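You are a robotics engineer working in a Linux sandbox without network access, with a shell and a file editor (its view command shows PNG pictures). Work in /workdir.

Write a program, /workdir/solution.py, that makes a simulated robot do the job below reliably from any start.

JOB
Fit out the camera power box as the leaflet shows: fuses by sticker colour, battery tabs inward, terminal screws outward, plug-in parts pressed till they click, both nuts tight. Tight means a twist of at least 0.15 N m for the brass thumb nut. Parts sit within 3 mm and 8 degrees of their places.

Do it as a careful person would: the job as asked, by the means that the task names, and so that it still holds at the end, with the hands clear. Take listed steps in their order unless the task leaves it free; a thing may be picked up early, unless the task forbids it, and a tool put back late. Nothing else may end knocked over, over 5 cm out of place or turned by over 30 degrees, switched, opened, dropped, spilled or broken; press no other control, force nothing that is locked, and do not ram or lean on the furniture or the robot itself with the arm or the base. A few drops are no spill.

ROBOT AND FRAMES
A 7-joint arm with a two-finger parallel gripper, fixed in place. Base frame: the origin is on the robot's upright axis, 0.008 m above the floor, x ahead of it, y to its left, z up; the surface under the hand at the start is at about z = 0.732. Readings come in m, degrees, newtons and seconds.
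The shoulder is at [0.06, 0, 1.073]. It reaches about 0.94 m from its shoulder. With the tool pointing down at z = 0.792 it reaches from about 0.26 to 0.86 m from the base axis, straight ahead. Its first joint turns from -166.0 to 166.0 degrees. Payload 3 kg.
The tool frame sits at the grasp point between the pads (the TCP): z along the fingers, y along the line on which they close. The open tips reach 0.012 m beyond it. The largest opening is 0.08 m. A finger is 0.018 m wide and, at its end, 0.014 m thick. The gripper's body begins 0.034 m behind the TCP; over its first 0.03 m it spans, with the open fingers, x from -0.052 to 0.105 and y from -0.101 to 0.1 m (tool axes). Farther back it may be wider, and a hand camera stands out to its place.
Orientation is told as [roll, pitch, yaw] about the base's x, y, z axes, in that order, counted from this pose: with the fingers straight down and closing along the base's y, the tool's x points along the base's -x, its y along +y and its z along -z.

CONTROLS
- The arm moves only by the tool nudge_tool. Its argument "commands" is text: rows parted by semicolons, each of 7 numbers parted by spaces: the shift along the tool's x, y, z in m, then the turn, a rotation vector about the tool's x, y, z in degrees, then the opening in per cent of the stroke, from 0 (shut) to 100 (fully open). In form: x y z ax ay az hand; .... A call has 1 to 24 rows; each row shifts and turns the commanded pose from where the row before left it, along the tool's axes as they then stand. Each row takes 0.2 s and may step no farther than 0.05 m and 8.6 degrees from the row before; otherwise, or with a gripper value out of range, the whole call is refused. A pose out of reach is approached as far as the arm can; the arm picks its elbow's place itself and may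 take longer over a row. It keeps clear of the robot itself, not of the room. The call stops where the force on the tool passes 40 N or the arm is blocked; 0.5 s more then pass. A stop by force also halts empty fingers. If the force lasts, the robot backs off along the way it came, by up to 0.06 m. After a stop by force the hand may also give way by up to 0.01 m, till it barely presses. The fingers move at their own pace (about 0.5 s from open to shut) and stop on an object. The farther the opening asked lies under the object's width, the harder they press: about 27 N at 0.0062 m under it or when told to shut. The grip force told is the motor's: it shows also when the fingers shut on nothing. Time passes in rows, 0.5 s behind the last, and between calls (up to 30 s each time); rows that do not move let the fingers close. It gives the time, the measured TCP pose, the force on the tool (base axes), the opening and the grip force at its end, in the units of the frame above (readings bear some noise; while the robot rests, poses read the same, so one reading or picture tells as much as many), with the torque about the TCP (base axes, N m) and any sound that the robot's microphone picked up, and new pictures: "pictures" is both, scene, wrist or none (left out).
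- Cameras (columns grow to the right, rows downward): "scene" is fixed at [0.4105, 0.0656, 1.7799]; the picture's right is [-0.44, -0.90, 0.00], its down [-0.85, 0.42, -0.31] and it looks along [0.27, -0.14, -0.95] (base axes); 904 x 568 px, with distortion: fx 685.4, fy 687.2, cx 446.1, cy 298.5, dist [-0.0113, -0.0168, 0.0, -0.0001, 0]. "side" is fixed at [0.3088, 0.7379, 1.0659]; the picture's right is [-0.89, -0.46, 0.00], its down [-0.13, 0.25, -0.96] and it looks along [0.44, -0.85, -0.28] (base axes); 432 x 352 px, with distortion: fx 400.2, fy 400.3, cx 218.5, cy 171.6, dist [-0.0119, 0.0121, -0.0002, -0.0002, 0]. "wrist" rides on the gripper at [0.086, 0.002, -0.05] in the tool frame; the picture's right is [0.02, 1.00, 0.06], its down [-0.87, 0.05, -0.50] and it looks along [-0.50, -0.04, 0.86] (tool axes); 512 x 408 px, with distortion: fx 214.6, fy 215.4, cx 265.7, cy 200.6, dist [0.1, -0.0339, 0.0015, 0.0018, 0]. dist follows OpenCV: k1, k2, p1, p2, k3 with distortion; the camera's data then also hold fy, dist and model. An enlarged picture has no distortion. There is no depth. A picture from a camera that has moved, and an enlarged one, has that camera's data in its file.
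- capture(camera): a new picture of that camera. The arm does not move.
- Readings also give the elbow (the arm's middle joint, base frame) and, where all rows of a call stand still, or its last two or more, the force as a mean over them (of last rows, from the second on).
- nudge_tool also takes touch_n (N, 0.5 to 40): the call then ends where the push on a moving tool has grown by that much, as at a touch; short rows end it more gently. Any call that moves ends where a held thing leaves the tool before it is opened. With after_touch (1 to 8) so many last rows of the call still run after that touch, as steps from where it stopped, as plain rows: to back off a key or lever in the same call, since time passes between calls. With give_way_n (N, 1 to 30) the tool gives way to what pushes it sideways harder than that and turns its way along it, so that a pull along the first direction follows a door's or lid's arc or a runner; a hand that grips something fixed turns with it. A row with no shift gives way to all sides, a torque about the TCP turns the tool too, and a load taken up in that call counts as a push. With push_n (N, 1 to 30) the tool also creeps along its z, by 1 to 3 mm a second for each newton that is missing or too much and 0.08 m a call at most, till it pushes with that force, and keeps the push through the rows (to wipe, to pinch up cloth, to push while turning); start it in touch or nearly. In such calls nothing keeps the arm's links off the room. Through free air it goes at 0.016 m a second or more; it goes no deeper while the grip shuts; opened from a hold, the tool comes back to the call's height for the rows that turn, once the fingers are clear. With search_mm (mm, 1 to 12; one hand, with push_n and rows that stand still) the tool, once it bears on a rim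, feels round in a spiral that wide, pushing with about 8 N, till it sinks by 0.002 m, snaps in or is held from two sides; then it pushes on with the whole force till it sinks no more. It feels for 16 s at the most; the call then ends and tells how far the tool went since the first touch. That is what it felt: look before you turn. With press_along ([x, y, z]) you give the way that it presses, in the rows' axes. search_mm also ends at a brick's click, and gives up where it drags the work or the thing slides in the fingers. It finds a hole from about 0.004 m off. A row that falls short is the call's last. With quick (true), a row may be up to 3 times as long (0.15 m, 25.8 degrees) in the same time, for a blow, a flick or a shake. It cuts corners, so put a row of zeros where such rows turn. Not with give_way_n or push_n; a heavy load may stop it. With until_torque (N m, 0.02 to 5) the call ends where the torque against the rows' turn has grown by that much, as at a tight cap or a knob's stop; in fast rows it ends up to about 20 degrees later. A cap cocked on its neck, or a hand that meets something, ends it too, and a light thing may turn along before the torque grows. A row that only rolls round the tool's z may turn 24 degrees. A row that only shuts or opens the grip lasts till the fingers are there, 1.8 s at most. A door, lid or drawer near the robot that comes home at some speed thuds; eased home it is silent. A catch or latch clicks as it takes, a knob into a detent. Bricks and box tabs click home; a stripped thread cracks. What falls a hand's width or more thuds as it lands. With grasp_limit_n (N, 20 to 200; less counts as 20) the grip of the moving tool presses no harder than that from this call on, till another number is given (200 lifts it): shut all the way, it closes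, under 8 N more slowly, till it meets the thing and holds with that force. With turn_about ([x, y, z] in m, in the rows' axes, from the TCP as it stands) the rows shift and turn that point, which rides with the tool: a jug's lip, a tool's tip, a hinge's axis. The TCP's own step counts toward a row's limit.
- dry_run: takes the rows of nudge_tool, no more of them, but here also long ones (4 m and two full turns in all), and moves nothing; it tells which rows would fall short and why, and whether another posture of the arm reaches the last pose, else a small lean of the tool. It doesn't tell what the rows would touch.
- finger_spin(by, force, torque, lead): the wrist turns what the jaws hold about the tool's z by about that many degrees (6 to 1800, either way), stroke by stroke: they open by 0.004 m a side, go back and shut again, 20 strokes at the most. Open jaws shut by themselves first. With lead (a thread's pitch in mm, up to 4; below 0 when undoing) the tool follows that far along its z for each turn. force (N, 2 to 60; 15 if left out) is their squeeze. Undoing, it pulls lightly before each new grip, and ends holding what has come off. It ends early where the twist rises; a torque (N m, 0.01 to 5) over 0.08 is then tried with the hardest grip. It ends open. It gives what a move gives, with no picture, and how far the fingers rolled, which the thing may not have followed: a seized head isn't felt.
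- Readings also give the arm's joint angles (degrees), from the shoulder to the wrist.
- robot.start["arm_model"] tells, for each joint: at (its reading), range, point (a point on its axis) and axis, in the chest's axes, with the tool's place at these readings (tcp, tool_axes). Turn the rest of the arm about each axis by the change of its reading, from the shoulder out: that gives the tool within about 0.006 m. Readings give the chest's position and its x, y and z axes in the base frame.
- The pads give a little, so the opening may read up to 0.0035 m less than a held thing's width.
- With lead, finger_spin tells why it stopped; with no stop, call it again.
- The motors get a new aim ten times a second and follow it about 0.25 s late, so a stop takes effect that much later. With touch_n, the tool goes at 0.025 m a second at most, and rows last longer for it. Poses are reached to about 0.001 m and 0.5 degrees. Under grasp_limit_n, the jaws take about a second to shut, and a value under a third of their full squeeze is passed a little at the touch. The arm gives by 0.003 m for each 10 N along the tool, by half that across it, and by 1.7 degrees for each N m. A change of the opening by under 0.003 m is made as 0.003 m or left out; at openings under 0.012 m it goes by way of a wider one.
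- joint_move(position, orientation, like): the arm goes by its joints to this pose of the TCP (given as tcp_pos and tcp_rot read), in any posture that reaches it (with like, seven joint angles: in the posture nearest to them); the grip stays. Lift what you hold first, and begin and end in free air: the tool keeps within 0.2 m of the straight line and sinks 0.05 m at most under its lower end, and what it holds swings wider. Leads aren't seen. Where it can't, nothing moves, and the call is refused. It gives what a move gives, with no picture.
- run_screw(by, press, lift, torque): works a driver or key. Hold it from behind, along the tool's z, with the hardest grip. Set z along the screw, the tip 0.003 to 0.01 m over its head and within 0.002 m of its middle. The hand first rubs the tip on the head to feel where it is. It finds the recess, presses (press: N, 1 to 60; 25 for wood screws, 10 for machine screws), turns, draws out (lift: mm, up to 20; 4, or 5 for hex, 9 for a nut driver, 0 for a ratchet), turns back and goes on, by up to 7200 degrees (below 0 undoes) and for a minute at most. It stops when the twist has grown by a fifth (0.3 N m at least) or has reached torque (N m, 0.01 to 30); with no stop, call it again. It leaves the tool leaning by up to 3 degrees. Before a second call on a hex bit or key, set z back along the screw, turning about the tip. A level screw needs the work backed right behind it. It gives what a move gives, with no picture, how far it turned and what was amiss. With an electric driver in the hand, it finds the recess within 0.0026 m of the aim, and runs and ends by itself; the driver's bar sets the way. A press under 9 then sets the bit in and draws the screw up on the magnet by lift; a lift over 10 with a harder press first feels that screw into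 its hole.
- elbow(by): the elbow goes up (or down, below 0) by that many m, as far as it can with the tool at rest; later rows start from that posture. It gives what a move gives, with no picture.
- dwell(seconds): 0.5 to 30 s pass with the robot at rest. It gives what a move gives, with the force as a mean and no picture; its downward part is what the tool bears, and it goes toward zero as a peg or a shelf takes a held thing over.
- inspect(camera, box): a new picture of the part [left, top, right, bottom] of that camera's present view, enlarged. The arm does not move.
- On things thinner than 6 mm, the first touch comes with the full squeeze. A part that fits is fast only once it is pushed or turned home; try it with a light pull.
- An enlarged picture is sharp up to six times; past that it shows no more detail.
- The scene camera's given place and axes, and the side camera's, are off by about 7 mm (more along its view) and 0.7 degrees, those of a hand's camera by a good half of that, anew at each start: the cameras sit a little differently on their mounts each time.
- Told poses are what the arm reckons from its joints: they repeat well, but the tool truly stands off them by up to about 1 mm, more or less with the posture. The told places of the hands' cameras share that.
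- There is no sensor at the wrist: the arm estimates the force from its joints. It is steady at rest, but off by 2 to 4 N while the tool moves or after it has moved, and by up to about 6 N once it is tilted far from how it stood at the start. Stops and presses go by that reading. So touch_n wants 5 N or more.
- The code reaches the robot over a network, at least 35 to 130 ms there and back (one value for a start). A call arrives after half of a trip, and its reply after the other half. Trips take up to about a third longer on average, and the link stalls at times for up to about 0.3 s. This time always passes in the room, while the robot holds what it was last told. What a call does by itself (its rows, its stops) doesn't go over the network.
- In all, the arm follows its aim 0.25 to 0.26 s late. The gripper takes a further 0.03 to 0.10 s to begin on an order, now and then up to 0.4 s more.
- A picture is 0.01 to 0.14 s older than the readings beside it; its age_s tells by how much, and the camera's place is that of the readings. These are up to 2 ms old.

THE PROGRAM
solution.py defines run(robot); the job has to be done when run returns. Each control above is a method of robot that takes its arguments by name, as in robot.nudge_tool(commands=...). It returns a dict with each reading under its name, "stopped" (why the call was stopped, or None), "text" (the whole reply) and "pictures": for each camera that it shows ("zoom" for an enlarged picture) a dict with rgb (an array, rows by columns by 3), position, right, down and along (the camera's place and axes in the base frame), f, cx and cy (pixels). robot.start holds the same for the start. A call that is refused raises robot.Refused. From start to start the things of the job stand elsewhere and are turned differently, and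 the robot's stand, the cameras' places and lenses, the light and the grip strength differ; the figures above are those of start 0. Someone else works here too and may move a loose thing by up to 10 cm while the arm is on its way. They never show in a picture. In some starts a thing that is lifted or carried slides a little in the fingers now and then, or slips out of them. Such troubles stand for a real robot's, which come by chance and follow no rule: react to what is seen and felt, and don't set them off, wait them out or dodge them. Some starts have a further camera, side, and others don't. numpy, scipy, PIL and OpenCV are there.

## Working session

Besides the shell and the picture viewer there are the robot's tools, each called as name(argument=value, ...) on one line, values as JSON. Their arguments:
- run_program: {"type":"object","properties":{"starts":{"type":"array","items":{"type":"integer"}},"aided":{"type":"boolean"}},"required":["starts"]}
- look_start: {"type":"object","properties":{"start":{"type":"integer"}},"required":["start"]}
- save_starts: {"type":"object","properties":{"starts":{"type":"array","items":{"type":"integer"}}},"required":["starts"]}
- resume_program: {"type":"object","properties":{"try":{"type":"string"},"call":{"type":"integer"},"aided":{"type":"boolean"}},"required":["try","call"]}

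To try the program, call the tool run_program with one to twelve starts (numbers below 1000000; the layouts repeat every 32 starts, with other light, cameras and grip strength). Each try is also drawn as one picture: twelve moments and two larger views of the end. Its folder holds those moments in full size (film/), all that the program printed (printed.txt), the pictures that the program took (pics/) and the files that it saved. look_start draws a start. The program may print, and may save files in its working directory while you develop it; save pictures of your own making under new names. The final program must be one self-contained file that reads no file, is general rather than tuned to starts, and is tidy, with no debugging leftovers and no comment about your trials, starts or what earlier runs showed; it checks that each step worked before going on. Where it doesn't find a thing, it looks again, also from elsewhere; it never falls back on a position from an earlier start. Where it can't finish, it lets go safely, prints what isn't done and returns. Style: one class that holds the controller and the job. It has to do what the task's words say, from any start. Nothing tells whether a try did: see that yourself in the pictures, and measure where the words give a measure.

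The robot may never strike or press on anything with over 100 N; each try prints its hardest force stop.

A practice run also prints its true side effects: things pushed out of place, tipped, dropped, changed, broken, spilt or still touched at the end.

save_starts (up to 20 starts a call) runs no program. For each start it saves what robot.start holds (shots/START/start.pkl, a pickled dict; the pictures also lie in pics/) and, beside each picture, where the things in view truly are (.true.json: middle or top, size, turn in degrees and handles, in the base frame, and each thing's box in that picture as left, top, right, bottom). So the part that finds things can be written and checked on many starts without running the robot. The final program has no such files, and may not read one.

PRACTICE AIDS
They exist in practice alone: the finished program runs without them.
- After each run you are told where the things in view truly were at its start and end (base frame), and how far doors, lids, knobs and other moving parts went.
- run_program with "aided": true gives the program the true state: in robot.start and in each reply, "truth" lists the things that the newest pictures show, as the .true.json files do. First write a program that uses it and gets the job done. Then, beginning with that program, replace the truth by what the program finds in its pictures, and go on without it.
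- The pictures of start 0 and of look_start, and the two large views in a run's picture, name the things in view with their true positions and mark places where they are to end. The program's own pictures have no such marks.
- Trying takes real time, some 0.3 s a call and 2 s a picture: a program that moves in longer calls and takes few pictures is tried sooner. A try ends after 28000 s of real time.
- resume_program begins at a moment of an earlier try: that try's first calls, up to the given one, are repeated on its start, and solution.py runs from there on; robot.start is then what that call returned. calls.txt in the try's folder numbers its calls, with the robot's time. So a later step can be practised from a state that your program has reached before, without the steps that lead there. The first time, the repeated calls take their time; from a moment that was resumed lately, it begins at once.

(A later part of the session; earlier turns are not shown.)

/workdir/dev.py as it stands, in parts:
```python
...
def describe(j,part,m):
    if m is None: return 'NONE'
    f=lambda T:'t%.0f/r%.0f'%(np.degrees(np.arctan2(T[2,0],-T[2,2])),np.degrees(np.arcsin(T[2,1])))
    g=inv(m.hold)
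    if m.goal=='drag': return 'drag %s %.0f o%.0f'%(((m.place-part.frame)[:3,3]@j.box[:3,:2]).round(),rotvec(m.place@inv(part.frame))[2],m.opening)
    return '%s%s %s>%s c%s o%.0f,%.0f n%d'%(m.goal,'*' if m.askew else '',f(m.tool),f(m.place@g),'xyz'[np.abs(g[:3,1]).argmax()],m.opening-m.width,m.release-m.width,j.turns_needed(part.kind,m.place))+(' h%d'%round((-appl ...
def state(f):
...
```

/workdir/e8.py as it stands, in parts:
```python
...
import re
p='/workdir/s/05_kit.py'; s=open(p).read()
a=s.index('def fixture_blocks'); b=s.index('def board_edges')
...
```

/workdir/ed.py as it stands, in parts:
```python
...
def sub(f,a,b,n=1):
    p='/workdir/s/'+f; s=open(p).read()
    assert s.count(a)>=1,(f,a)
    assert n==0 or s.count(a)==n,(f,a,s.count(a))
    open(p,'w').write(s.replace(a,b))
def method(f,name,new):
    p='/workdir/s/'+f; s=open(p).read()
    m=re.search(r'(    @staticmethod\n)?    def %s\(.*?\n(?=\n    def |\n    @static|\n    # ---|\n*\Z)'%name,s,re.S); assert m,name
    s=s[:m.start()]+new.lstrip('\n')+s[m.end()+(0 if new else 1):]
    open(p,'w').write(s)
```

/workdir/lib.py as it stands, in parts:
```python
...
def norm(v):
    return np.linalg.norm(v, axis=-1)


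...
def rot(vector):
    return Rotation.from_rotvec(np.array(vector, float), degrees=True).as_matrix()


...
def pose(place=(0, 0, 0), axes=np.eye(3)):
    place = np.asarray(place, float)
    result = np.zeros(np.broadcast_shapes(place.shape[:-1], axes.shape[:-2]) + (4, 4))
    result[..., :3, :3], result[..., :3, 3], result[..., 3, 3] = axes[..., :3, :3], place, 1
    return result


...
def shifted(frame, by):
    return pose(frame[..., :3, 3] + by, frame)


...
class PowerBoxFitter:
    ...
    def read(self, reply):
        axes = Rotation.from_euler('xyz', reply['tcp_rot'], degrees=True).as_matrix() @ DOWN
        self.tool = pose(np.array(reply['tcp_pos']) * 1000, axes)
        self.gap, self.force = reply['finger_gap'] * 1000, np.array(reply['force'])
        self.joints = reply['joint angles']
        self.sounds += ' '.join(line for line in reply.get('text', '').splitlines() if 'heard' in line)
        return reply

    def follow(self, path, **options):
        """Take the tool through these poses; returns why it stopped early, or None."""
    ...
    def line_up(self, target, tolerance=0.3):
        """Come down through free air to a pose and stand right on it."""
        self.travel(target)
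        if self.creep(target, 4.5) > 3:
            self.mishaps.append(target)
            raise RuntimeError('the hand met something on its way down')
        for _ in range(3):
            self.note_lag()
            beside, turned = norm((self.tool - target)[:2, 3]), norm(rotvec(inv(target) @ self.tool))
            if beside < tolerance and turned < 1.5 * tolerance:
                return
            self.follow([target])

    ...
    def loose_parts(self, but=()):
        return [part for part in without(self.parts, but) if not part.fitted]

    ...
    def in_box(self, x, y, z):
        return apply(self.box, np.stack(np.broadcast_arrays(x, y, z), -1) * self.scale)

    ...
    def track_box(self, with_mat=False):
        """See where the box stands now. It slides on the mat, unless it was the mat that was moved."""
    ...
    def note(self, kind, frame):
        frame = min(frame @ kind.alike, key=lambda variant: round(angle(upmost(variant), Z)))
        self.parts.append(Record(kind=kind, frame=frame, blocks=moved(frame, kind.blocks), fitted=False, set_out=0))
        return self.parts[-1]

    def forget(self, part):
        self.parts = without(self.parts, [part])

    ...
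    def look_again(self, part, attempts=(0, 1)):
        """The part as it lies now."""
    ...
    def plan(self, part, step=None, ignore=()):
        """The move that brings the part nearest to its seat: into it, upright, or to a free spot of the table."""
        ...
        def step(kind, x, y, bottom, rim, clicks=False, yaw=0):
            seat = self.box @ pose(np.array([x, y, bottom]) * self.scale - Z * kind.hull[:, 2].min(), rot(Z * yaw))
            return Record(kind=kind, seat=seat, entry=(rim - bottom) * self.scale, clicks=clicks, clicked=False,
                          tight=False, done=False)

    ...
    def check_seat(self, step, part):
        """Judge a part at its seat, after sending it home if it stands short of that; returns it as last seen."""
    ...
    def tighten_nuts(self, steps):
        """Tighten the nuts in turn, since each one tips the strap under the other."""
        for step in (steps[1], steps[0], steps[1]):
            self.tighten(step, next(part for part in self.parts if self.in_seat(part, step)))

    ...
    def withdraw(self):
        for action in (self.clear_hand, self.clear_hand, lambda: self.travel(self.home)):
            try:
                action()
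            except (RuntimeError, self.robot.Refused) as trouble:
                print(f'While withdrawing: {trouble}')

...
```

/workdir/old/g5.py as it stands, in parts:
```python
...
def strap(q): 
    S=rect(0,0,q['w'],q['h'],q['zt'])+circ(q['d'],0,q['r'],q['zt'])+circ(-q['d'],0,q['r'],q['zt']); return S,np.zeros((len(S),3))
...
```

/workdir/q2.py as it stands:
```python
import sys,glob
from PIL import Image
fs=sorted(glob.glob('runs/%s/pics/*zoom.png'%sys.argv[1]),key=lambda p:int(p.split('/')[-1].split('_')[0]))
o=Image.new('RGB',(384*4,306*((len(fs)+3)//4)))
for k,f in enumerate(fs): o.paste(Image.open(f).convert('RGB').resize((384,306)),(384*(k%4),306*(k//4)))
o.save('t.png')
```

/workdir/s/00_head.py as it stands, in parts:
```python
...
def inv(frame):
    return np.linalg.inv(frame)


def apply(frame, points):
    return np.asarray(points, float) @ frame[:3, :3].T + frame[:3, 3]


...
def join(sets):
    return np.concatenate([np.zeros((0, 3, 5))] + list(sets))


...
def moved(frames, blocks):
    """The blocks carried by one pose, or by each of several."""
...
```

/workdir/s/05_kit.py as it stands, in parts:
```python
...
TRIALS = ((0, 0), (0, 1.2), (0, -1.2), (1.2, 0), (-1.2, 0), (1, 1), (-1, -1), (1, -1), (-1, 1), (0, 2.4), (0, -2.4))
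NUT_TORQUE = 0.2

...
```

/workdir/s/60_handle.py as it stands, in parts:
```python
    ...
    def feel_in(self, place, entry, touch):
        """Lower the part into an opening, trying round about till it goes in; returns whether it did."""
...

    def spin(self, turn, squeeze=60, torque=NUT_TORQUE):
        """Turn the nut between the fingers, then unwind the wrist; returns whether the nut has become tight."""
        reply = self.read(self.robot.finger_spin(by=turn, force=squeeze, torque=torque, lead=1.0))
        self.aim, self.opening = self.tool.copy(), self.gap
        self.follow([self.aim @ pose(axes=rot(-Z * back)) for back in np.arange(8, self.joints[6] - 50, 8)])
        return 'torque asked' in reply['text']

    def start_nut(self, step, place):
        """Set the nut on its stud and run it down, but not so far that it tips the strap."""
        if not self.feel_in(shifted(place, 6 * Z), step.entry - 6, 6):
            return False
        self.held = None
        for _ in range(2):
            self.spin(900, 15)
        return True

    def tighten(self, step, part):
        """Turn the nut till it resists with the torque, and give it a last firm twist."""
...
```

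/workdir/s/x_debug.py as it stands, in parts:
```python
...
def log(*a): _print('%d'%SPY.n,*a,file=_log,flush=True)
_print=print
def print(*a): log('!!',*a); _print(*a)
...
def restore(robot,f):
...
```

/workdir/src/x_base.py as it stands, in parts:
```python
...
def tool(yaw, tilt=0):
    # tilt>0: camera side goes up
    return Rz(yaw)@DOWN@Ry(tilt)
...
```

View /workdir/t.png

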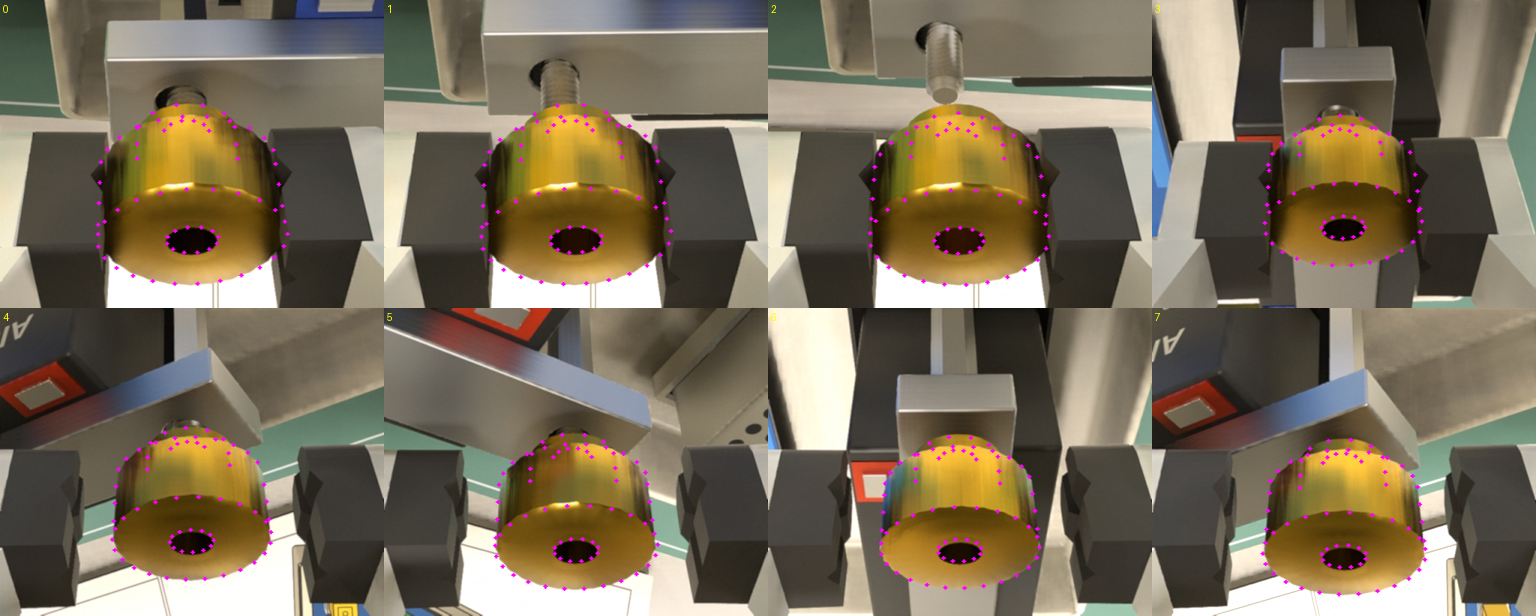

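```bash
cd /workdir && cat > s/x_t.py <<'E'
def run(robot):
    robot.inspect(camera='wrist',box=[170,200,345,340])
    r=robot.start; p0=np.array(r['tcp_pos']); _print(r['tcp_rot'],r['force'],r['finger_gap'],r['joint angles'])
    for k in range(3):
        r=robot.finger_spin(by=140,force=15,torque=0.07,lead=1.0)
        _print((np.array(r['tcp_pos'])-p0)*1000,r['tcp_rot'],r['force'],r['finger_gap'],r['joint angles'][6],r['time_s'],[l for l in r['text'].split('\n') if 'roll' in l or 'stopp' in l or 'heard' in l])
        robot.inspect(camera='wrist',box=[170,200,345,340])
E
./mk s/x_t.py
```

```text
1901 solution.py
```

resume_program(try="051_start64", call=315)

```text
start 64: the program ran to its end; ended at 656 s after 7 calls; force stops 0; side effects: the hand isn't clear of psu strap; picture: runs/055_start64/film.png
truly, at the start (base frame, m): stand-by battery middle [0.741, -0.416, 0.766], turned 170.0 degrees; battery strap middle [0.628, -0.403, 0.753], turned 87.0 degrees; orange fuse middle [0.733, 0.228, 0.744], turned -131.0 degrees; terminal block middle [0.54, 0.314, 0.739], turned 101.0 degrees; purple fuse middle [0.777, 0.293, 0.741], turned 87.0 degrees; terminal block middle [0.508, 0.102, 0.739], turned 22.0 degrees; red fuse middle [0.668, 0.18, 0.744], turned 140.0 degrees; terminal block middle [0.65, 0.278, 0.749], turned 37.0 degrees; red fuse middle [0.685, 0.082, 0.752], turned -94.0 degrees; terminal block middle [0.575, 0.277, 0.749], turned -84.0 degrees; orange fuse middle [0.737, 0.262, 0.744], turned 152.0 degrees; terminal block middle [0.648, 0.097, 0.749], turned 129.0 degrees; purple fuse middle [0.732, 0.185, 0.744], turned 154.0 degrees; terminal block middle [0.59, 0.212, 0.749], turned 50.0 degrees; relay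 middle [0.685, -0.301, 0.755], turned 40.0 degrees; supply module middle [0.821, 0.094, 0.756], turned 173.0 degrees
truly, at the end (base frame, m): stand-by battery middle [0.755, -0.183, 0.77], turned -87.0 degrees; battery strap middle [0.754, -0.185, 0.799], turned 92.0 degrees; orange fuse middle [0.733, 0.228, 0.744], turned -131.0 degrees; terminal block middle [0.54, 0.314, 0.739], turned 101.0 degrees; purple fuse middle [0.777, 0.293, 0.741], turned 87.0 degrees; terminal block middle [0.508, 0.102, 0.739], turned 22.0 degrees; red fuse middle [0.668, 0.18, 0.744], turned 140.0 degrees; terminal block middle [0.65, 0.278, 0.749], turned 37.0 degrees; red fuse middle [0.685, 0.082, 0.752], turned -94.0 degrees; terminal block middle [0.575, 0.277, 0.749], turned -84.0 degrees; orange fuse middle [0.737, 0.262, 0.744], turned 152.0 degrees; terminal block middle [0.648, 0.097, 0.749], turned 129.0 degrees; purple fuse middle [0.732, 0.185, 0.744], turned 154.0 degrees; terminal block middle [0.59, 0.212, 0.749], turned 50.0 degrees; relay middle [0.685, -0.301, 0.755], turned 40.0 degrees; supply module middle [0.748, -0.03, 0.76], turned 92.0 degrees
[-0.1, 0.1, 2.3] [5.4, -3.3, -2.0] 0.0218 [-14.6, 51.9, -6.0, 76.6, 5.9, 51.8, -24.3]
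[-3.7  4.4  3.7] [0.2, 0.2, -137.5] [-0.1, 0.3, 1.2] 0.035 105.3 650.2 ['fingers rolled: 140.0']
[-3.6  4.3  3.8] [0.2, 0.2, -137.5] [0.0, 0.4, 1.2] 0.0 105.3 653.5 ['fingers rolled: 0.0', 'stopped: the jaws are shut, and hold nothing']
[-3.7  4.3  3.8] [0.2, 0.2, -137.5] [-0.1, 0.4, 1.2] 0.0 105.3 655.6 ['fingers rolled: 0.0', 'stopped: the jaws are shut, and hold nothing']
```

```bash
cd /workdir && python q2.py 055_start64
```

```text
(no output)
```

View /workdir/t.png

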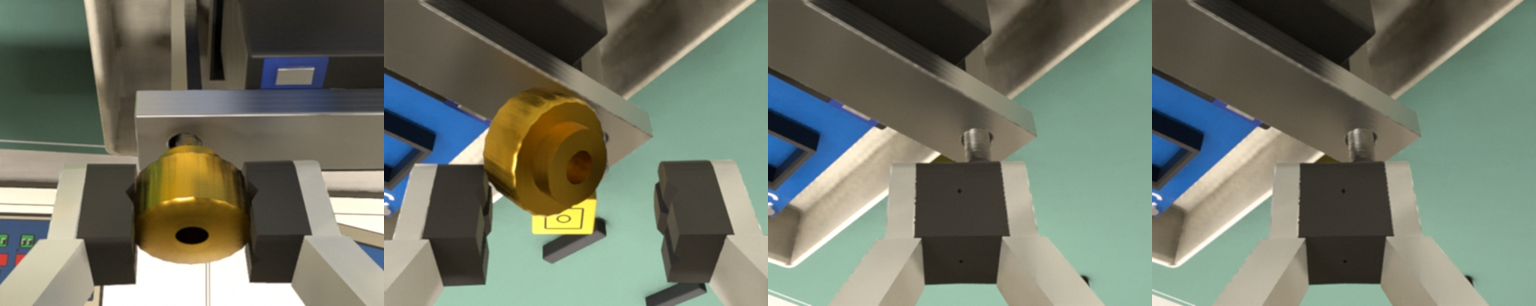

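```bash
cd /workdir && python - <<'E'
from ed import *
method('s/60_handle.py','start_nut','''    def start_nut(self, step, place):
        """Set the nut on its stud and run it down, but not so far that it tips the strap."""
        if not self.feel_in(shifted(place, 6 * Z), step.entry - 6, 6):
            return False
        self.relax(2)
        self.held = None
        if not self.spin(900, 15, 0.07):
            self.spin(900, 15, 0.07)
        return True
''')
sub('s/60_handle.py','''    def spin(self''','''    def relax(self, push):
        """Take all strain off the arm but a light push down, since a spin keeps up the force that it starts with."""
        for _ in range(6):
            strain = self.force - push * Z
            if norm(strain) < 1.8:
                return
            self.follow([shifted(self.aim, strain * (0.12, 0.12, 0.3))])

    def spin(self''')
E
cat > s/x_t.py <<'E'
def run(robot):
    j=restore(robot,'/workdir/runs/051_start64/0272_state.pkl'); j.aim=j.tool.copy(); j.opening=0
    p0=j.tool[:3,3]; j.tr=[]; j.relax(2); _print([f for z,f in j.tr],j.tool[:3,3]-p0)
    for by in (140,760,900):
        r=j.spin(by,15,0.07); _print(r,j.tool[:3,3]-p0,j.force)
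        robot.inspect(camera='wrist',box=[170,200,345,340])
E
./mk s/x_t.py; cat ed.py
```

```text
1900 solution.py
import re
def sub(f,a,b,n=1):
    p='/workdir/s/'+f; s=open(p).read()
    assert s.count(a)>=1,(f,a)
    assert n==0 or s.count(a)==n,(f,a,s.count(a))
    open(p,'w').write(s.replace(a,b))
def method(f,name,new):
    p='/workdir/s/'+f; s=open(p).read()
    m=re.search(r'(    @staticmethod\n)?    def %s\(.*?\n(?=\n    def |\n    @static|\n    # ---|\n*\Z)'%name,s,re.S); assert m,name
    s=s[:m.start()]+new.lstrip('\n')+s[m.end()+(0 if new else 1):]
    open(p,'w').write(s)Traceback (most recent call last):
  File "<stdin>", line 2, in <module>
  File "/workdir/ed.py", line 8, in method
    p='/workdir/s/'+f; s=open(p).read()
                         ~~~~^^^
FileNotFoundError: [Errno 2] No such file or directory: '/workdir/s/s/60_handle.py'
```

resume_program(try="051_start64", call=315)

```text
start 64: the program crashed; ended at 643 s after 0 calls; force stops 0; side effects: psu nut1 is still touched; picture: runs/056_start64/film.png
truly, at the start (base frame, m): stand-by battery middle [0.741, -0.416, 0.766], turned 170.0 degrees; battery strap middle [0.628, -0.403, 0.753], turned 87.0 degrees; orange fuse middle [0.733, 0.228, 0.744], turned -131.0 degrees; terminal block middle [0.54, 0.314, 0.739], turned 101.0 degrees; purple fuse middle [0.777, 0.293, 0.741], turned 87.0 degrees; terminal block middle [0.508, 0.102, 0.739], turned 22.0 degrees; red fuse middle [0.668, 0.18, 0.744], turned 140.0 degrees; terminal block middle [0.65, 0.278, 0.749], turned 37.0 degrees; red fuse middle [0.685, 0.082, 0.752], turned -94.0 degrees; terminal block middle [0.575, 0.277, 0.749], turned -84.0 degrees; orange fuse middle [0.737, 0.262, 0.744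], turned 152.0 degrees; terminal block middle [0.648, 0.097, 0.749], turned 129.0 degrees; purple fuse middle [0.732, 0.185, 0.744], turned 154.0 degrees; terminal block middle [0.59, 0.212, 0.749], turned 50.0 degrees; relay middle [0.685, -0.301, 0.755], turned 40.0 degrees; supply module middle [0.821, 0.094, 0.756], turned 173.0 degrees
truly, at the end (base frame, m): stand-by battery middle [0.755, -0.183, 0.77], turned -87.0 degrees; battery strap middle [0.754, -0.185, 0.799], turned 92.0 degrees; orange fuse middle [0.733, 0.228, 0.744], turned -131.0 degrees; terminal block middle [0.54, 0.314, 0.739], turned 101.0 degrees; purple fuse middle [0.777, 0.293, 0.741], turned 87.0 degrees; terminal block middle [0.508, 0.102, 0.739], turned 22.0 degrees; red fuse middle [0.668, 0.18, 0.744], turned 140.0 degrees; terminal block middle [0.65, 0.278, 0.749], turned 37.0 degrees; red fuse middle [0.685, 0.082, 0.752], turned -94.0 degrees; terminal block middle [0.575, 0.277, 0.749], turned -84.0 degrees; orange fuse middle [0.737, 0.262, 0.744], turned 152.0 degrees; terminal block middle [0.648, 0.097, 0.749], turned 129.0 degrees; purple fuse middle [0.732, 0.185, 0.744], turned 154.0 degrees; terminal block middle [0.59, 0.212, 0.749], turned 50.0 degrees; relay middle [0.685, -0.301, 0.755], turned 40.0 degrees; supply module middle [0.749, -0.03, 0.76], turned 92.0 degrees
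Traceback (most recent call last):
  File "solution.py", line 1897, in run
    p0=j.tool[:3,3]; j.tr=[]; j.relax(2); _print([f for z,f in j.tr],j.tool[:3,3]-p0)
                              ^^^^^^^
AttributeError: 'Debug' object has no attribute 'relax'. Did you mean: 'read'?
```

```bash
cd /workdir && cat runs/056_start64/log.txt; python q2.py 056_start64
```

```text
Traceback (most recent call last):
AttributeError: '_idat' object has no attribute 'fileno'

During handling of the above exception, another exception occurred:

Traceback (most recent call last):
  File "/workdir/q2.py", line 6, in <module>
    o.save('t.png')
    ~~~~~~^^^^^^^^^
ValueError: cannot write empty image
```

View /workdir/t.png

```bash
cd /workdir && python - <<'E'
from ed import *
method('60_handle.py','start_nut','''    def start_nut(self, step, place):
        """Set the nut on its stud and run it down, but not so far that it tips the strap."""
        if not self.feel_in(shifted(place, 6 * Z), step.entry - 6, 6):
            return False
        self.relax(2)
        self.held = None
        if not self.spin(900, 15, 0.07):
            self.spin(900, 15, 0.07)
        return True
''')
sub('60_handle.py','''    def spin(self''','''    def relax(self, push):
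        """Take all strain off the arm but a light push down, since a spin keeps up the force that it starts with."""
        for _ in range(6):
            strain = self.force - push * Z
            if norm(strain) < 1.8:
                return
            self.follow([shifted(self.aim, strain * (0.12, 0.12, 0.3))])

    def spin(self''')
E
./mk s/x_t.py; grep -c "def relax" solution.py
```

```text
1909 solution.py
1
```

resume_program(try="051_start64", call=315)

```text
start 64: the program ran to its end; ended at 782 s after 11 calls; force stops 0; side effects: the hand isn't clear of psu strap; picture: runs/057_start64/film.png
truly, at the start (base frame, m): stand-by battery middle [0.741, -0.416, 0.766], turned 170.0 degrees; battery strap middle [0.628, -0.403, 0.753], turned 87.0 degrees; orange fuse middle [0.733, 0.228, 0.744], turned -131.0 degrees; terminal block middle [0.54, 0.314, 0.739], turned 101.0 degrees; purple fuse middle [0.777, 0.293, 0.741], turned 87.0 degrees; terminal block middle [0.508, 0.102, 0.739], turned 22.0 degrees; red fuse middle [0.668, 0.18, 0.744], turned 140.0 degrees; terminal block middle [0.65, 0.278, 0.749], turned 37.0 degrees; red fuse middle [0.685, 0.082, 0.752], turned -94.0 degrees; terminal block middle [0.575, 0.277, 0.749], turned -84.0 degrees; orange fuse middle [0.737, 0.262, 0.744], turned 152.0 degrees; terminal block middle [0.648, 0.097, 0.749], turned 129.0 degrees; purple fuse middle [0.732, 0.185, 0.744], turned 154.0 degrees; terminal block middle [0.59, 0.212, 0.749], turned 50.0 degrees; relay middle [0.685, -0.301, 0.755], turned 40.0 degrees; supply module middle [0.821, 0.094, 0.756], turned 173.0 degrees
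truly, at the end (base frame, m): stand-by battery middle [0.755, -0.183, 0.77], turned -88.0 degrees; battery strap middle [0.754, -0.185, 0.799], turned 92.0 degrees; orange fuse middle [0.733, 0.228, 0.744], turned -131.0 degrees; terminal block middle [0.54, 0.314, 0.739], turned 101.0 degrees; purple fuse middle [0.777, 0.293, 0.741], turned 87.0 degrees; terminal block middle [0.508, 0.102, 0.739], turned 22.0 degrees; red fuse middle [0.668, 0.18, 0.744], turned 140.0 degrees; terminal block middle [0.65, 0.278, 0.749], turned 37.0 degrees; red fuse middle [0.685, 0.082, 0.752], turned -94.0 degrees; terminal block middle [0.575, 0.277, 0.749], turned -84.0 degrees; orange fuse middle [0.737, 0.262, 0.744], turned 152.0 degrees; terminal block middle [0.648, 0.097, 0.749], turned 129.0 degrees; purple fuse middle [0.732, 0.185, 0.744], turned 154.0 degrees; terminal block middle [0.59, 0.212, 0.749], turned 50.0 degrees; relay middle [0.685, -0.301, 0.755], turned 40.0 degrees; supply module middle [0.748, -0.03, 0.76], turned 92.0 degrees
[array([ 2. , -0.9,  0.1]), array([ 1.3, -0.4,  0.3]), array([ 0.6, -1.5,  2. ])] [0.3 0.2 0. ]
False [ 0.1  0.1 -1.8] [-1.1 -0.2  0.5]
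False [ 0.   1.1 -6.8] [-0.5  1.3  1.4]
False [-0.9 -0.4 -7.2] [1.1 1.5 0.8]
```

```bash
cd /workdir && cat runs/057_start64/log.txt; python q2.py 057_start64
```

```text
276     spin 140 ['140.0'] []
278     spin 760 ['760.0'] []
280     spin 900 ['433.0'] []
```

View /workdir/t.png

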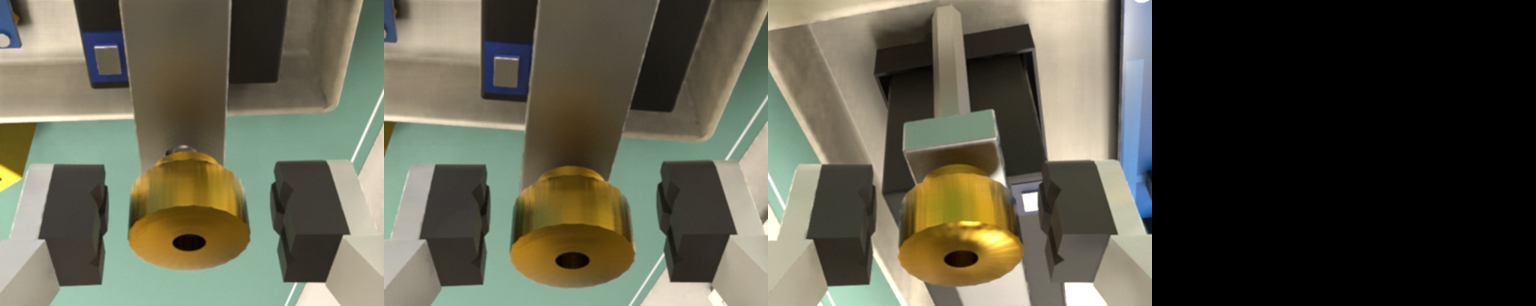

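```bash
cd /workdir && python - <<'E'
from ed import *
method('60_handle.py','spin','''    def spin(self, turn, squeeze=60, torque=NUT_TORQUE):
        """Turn the nut, then unwind the wrist at the nut's new height; returns whether the torque was reached."""
        height = self.tool[2, 3]
        reply = self.read(self.robot.finger_spin(by=turn, force=squeeze, torque=torque, lead=PITCH))
        self.aim, self.opening = self.tool.copy(), self.gap
        level = shifted(self.aim, Z * (height - PITCH * reply['fingers rolled'] / 360 - self.aim[2, 3]))
        self.follow([level @ pose(axes=rot(-Z * back)) for back in np.arange(0, max(1, self.joints[6] - 50), 8)])
        return 'torque asked' in reply['text']
''')
sub('60_handle.py','''        if not self.spin(900, 15, 0.07):
            self.spin(900, 15, 0.07)
''','''        for _ in range(3):
            if self.spin(560, 15, 0.07):
                break
''')
sub('05_kit.py','NUT_TORQUE = 0.2','NUT_TORQUE, PITCH = 0.2, 1.0')
E
cat > s/x_t.py <<'E'
def run(robot):
    j=restore(robot,'/workdir/runs/051_start64/0272_state.pkl'); j.aim=j.tool.copy(); j.opening=0
    j.forget(min(j.parts,key=lambda p:norm(p.frame[:3,3]-j.in_box(398,-164,-4))))
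    p0=j.tool[:3,3]; j.relax(2)
    s0=j.spin
    def sp(*a,**k):
        r=s0(*a,**k); log(r,(j.tool[:3,3]-p0),j.force); return r
    j.spin=sp
    for by in range(3):
        if j.spin(560,15,0.07): break
    st=j.groups[3][1]; j.check_seat(st,j.look_again(j.note(st.kind,st.seat))); log(st.done)
    j.tighten_nuts(j.groups[3]); j.track_box(); j.withdraw()
E
./mk s/x_t.py
```

```text
1918 solution.py
```

resume_program(try="051_start64", call=315)

```text
start 64: the program ran to its end; ended at 967 s after 51 calls; force stops 0; side effects: none; picture: runs/058_start64/film.png
truly, at the start (base frame, m): stand-by battery middle [0.741, -0.416, 0.766], turned 170.0 degrees; battery strap middle [0.628, -0.403, 0.753], turned 87.0 degrees; orange fuse middle [0.733, 0.228, 0.744], turned -131.0 degrees; terminal block middle [0.54, 0.314, 0.739], turned 101.0 degrees; purple fuse middle [0.777, 0.293, 0.741], turned 87.0 degrees; terminal block middle [0.508, 0.102, 0.739], turned 22.0 degrees; red fuse middle [0.668, 0.18, 0.744], turned 140.0 degrees; terminal block middle [0.65, 0.278, 0.749], turned 37.0 degrees; red fuse middle [0.685, 0.082, 0.752], turned -94.0 degrees; terminal block middle [0.575, 0.277, 0.749], turned -84.0 degrees; orange fuse middle [0.737, 0.262, 0.744], turned 152.0 degrees; terminal block middle [0.648, 0.097, 0.749], turned 129.0 degrees; purple fuse middle [0.732, 0.185, 0.744], turned 154.0 degrees; terminal block middle [0.59, 0.212, 0.749], turned 50.0 degrees; relay middle [0.685, -0.301, 0.755], turned 40.0 degrees; supply module middle [0.821, 0.094, 0.756], turned 173.0 degrees
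truly, at the end (base frame, m): stand-by battery middle [0.754, -0.182, 0.77], turned -87.0 degrees; battery strap middle [0.754, -0.183, 0.799], turned 92.0 degrees; orange fuse middle [0.733, 0.228, 0.744], turned -131.0 degrees; terminal block middle [0.54, 0.314, 0.739], turned 101.0 degrees; purple fuse middle [0.777, 0.293, 0.741], turned 87.0 degrees; terminal block middle [0.508, 0.102, 0.739], turned 22.0 degrees; red fuse middle [0.668, 0.18, 0.744], turned 140.0 degrees; terminal block middle [0.65, 0.278, 0.749], turned 37.0 degrees; red fuse middle [0.685, 0.082, 0.752], turned -94.0 degrees; terminal block middle [0.575, 0.277, 0.749], turned -84.0 degrees; orange fuse middle [0.737, 0.262, 0.744], turned 152.0 degrees; terminal block middle [0.648, 0.097, 0.749], turned 129.0 degrees; purple fuse middle [0.732, 0.185, 0.744], turned 154.0 degrees; terminal block middle [0.59, 0.212, 0.749], turned 50.0 degrees; relay middle [0.685, -0.301, 0.755], turned 40.0 degrees; supply module middle [0.747, -0.028, 0.76], turned 92.0 degrees
```

```bash
cd /workdir && cat runs/058_start64/log.txt
```

```text
276     spin 560 ['560.0'] []
277 False [-1.   0.2 -2.2] [0.3 0.7 1.2]
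278     spin 560 ['560.0'] []
279 False [-1.6  0.6 -4. ] [1.7 0.4 0.6]
280     spin 560 ['560.0'] []
281 False [-1.2  0.  -5.7] [-0.2  0.2  0.9]
285   study [173.  95.  60.] nut 0.59 up [0.0, -0.0, 1.0] moved [ 0.4 -0.8  0.9] 0
285 True
289   BOX [-0.43, -0.65] -0.17 0.80
295     spin 700 ['435.0'] ['stopped: the twist at the wrist rose to the torque asked for']
296 True [-1.8  0.7 -5.1] [-0.5  0.9  0.5]
297     spin 70 ['2.0'] ['stopped: the twist at the wrist rose to the torque asked for']
298 True [-1.9  0.8 -5.2] [-0.5  0.9  1.1]
302   BOX [-0.63, -0.31] -0.01 0.80
305     spin 700 ['446.0'] ['stopped: the twist at the wrist rose to the torque asked for']
306 True [ -7.  119.1  -4.7] [1.5 0.4 1.6]
307     spin 70 ['19.0'] ['stopped: the twist at the wrist rose to the torque asked for']
308 True [ -6.7 119.1  -4.6] [0.3 0.5 1.9]
312   BOX [-0.51, -0.52] 0.11 0.80
315     spin 700 ['1.0'] ['stopped: the twist at the wrist rose to the torque asked for']
316 True [-1.6  1.8 -4.4] [-0.2 -0.1  0.6]
317     spin 70 ['2.0'] ['stopped: the twist at the wrist rose to the torque asked for']
318 True [-1.5  1.7 -4.5] [ 0.7 -0.6  0.9]
322   BOX [-0.54, -0.2] -0.04 0.79
```

```bash
cd /workdir && grep -n "def block(" -A10 s/00_head.py; cat m1.py; cat > q4.py <<'E'
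from dev import *
for f in ('0321','0348','0375'):
    j,D=state('runs/051_start64/%s_state.pkl'%f)
    nut=[p for p in j.loose_parts() if p.kind.name=='nut'][0]
    print(apply(inv(j.box),nut.frame[:3,3])/j.scale,(inv(j.box)@nut.frame)[:3,2],describe(j,nut,j.plan(nut,j.steps[4])))
    strap=[p for p in j.parts if p.kind.name=='strap'][0]
    strap.blocks=join([moved(pose(-Z*d),strap.blocks) for d in (0,15,30,45)])
    print('  ->',describe(j,nut,j.plan(nut,j.steps[4])))
E
python q4.py
```

```text
160:def block(x, y, width, depth, bottom, top):
161-    centre, half = (x, y, (top + bottom) / 2), (width / 2, depth / 2, (top - bottom) / 2)
162-    return np.column_stack([np.eye(3), centre, half])[None]
163-
164-
165-def frame_blocks(x, y, width, depth, bottom, top, wall):
166-    """The four walls of a socket or tray with these outer sizes."""
167-    return join([block(x + s * (width - wall) / 2, y, wall, depth, bottom, top) for s in (-1, 1)]
168-                + [block(x, y + s * (depth - wall) / 2, width, wall, bottom, top) for s in (-1, 1)])
169-
170-
from dev import *
# Monte Carlo: drop a part at random, settle it, and run the planner to the seat
def settle(j,kind,xy,rng,obs):
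    F=pose(j.in_box(*xy,90),Rotation.random(random_state=rng.integers(1e9)).as_matrix())
    if rng.random()<.6: F=levelled(F)
    near=obs[clearance(obs,moved(pose(j.in_box(*xy,0)),block(0,0,1,1,-50,100)),150.)<30+kind.half.max()*1.5]
    gap=lambda Fs:clearance(moved(Fs,kind.blocks),near,1.).min(1)
    Fs=shifted(F,-np.arange(0,130,.3)[:,None]*Z); F=Fs[np.argmax(gap(Fs)<0)-1]
    for it in range(60):
        s=(1.5 if it<45 else .4)*rng.random((150,1)); k=50/kind.half.max()
        Fs=pose(F[:3,3]+rng.normal(size=(150,3))*s*(.6,.6,1)-Z*s*.3,rot(rng.normal(size=(150,3))*s*k)@F[:3,:3])
        z=np.where(gap(Fs)>0,Fs[:,2,3]+.15*norm((Fs-F)[:,:2,3]),1e9)
        if z.min()<F[2,3]: F=Fs[z.argmin()]
    return flat(F,kind) if angle(upmost(F),Z)<4 else F
def flat(F,kind):
    G=levelled(F)
    if kind.shape=='fuse' and abs(F[2,1])>.3: G=pose(F[:3,3],rot(swing(F[:3,1]*np.sign(F[2,1]),Z))@F[:3,:3])
    return shifted(G,Z*(apply(F,kind.hull)[:,2].min()-apply(G,kind.hull)[:,2].min()))
def trial(seed,shape,where):
    rng=np.random.default_rng(seed); fs=[f for f in sorted(glob.glob('runs/021_*/*_end.pkl'))]
    j,D=state(fs[seed%len(fs)]); j.parts=[]
    i=rng.choice([i for i,s in enumerate(j.steps) if s.kind.shape==shape]); st=j.steps[i]; kind=st.kind
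    for k,s in enumerate(j.steps):
        s.done=k<i
        if s.done: j.note(s.kind,s.seat).fitted=True
    sx,sy,_=apply(inv(j.box),st.seat[:3,3])/j.scale
    xy={'table':(rng.uniform(-400,450),rng.uniform(-260,-70)),'left':(rng.uniform(-400,-125),rng.uniform(-100,80)),'box':(sx+rng.normal()*15,rng.uniform(-50,sy+10))}[where]
    p=j.note(kind,settle(j,kind,xy,rng,j.obstacles())); out=[]
    head='%d %s up%s'%(seed,(apply(inv(j.box),p.frame[:3,3])/j.scale).round(),p.frame[2,:3].round(1))
    for n in range(9):
        m=j.plan(p,st); out.append(describe(j,p,m))
        if m is None or m.goal=='seat': break
        j.forget(p); p=j.note(kind,flat(m.place,kind) if m.goal=='table' or m.goal=='drag' and len(m.path)>5 else m.place)
    return bool(m and m.goal=='seat'),head,out,j,p,st
if __name__=='__main__':
    for a in sys.argv[2:]:
        shape,where=a.split(':'); R=[]; t=time.time()
        for seed in range(int(sys.argv[1])):
            ok,head,out,*_=trial(seed,shape,where); R.append((ok,len(out),sum('drag' in o for o in out),sum('*' in o for o in out)))
            if not ok and sum(not r[0] for r in R)<9: print('  ',head,out[:2],len(out))
        print(a,np.mean(R,0),'%.0fs'%(time.time()-t),flush=True)
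[184.07  59.92   1.83] [-0.02 -1.    0.03] table t-29/r2>t-24/r0 cz o4,8 n1
  -> NONE
[184.42  59.59   1.87] [-0.01 -1.    0.03] table t-29/r1>t-24/r-0 cz o5,8 n1
  -> NONE
[184.35  59.67   2.77] [ 0.   -1.    0.02] table t-30/r1>t-16/r-0 cz o5,8 n1
  -> NONE
```

```bash
cd /workdir && ./mk && rm -rf s_bak9 && cp -r s s_bak9 && df -h /workdir | tail -1
```

```text
1906 solution.py
/dev/vda        252G   11G   71G  14% /
```

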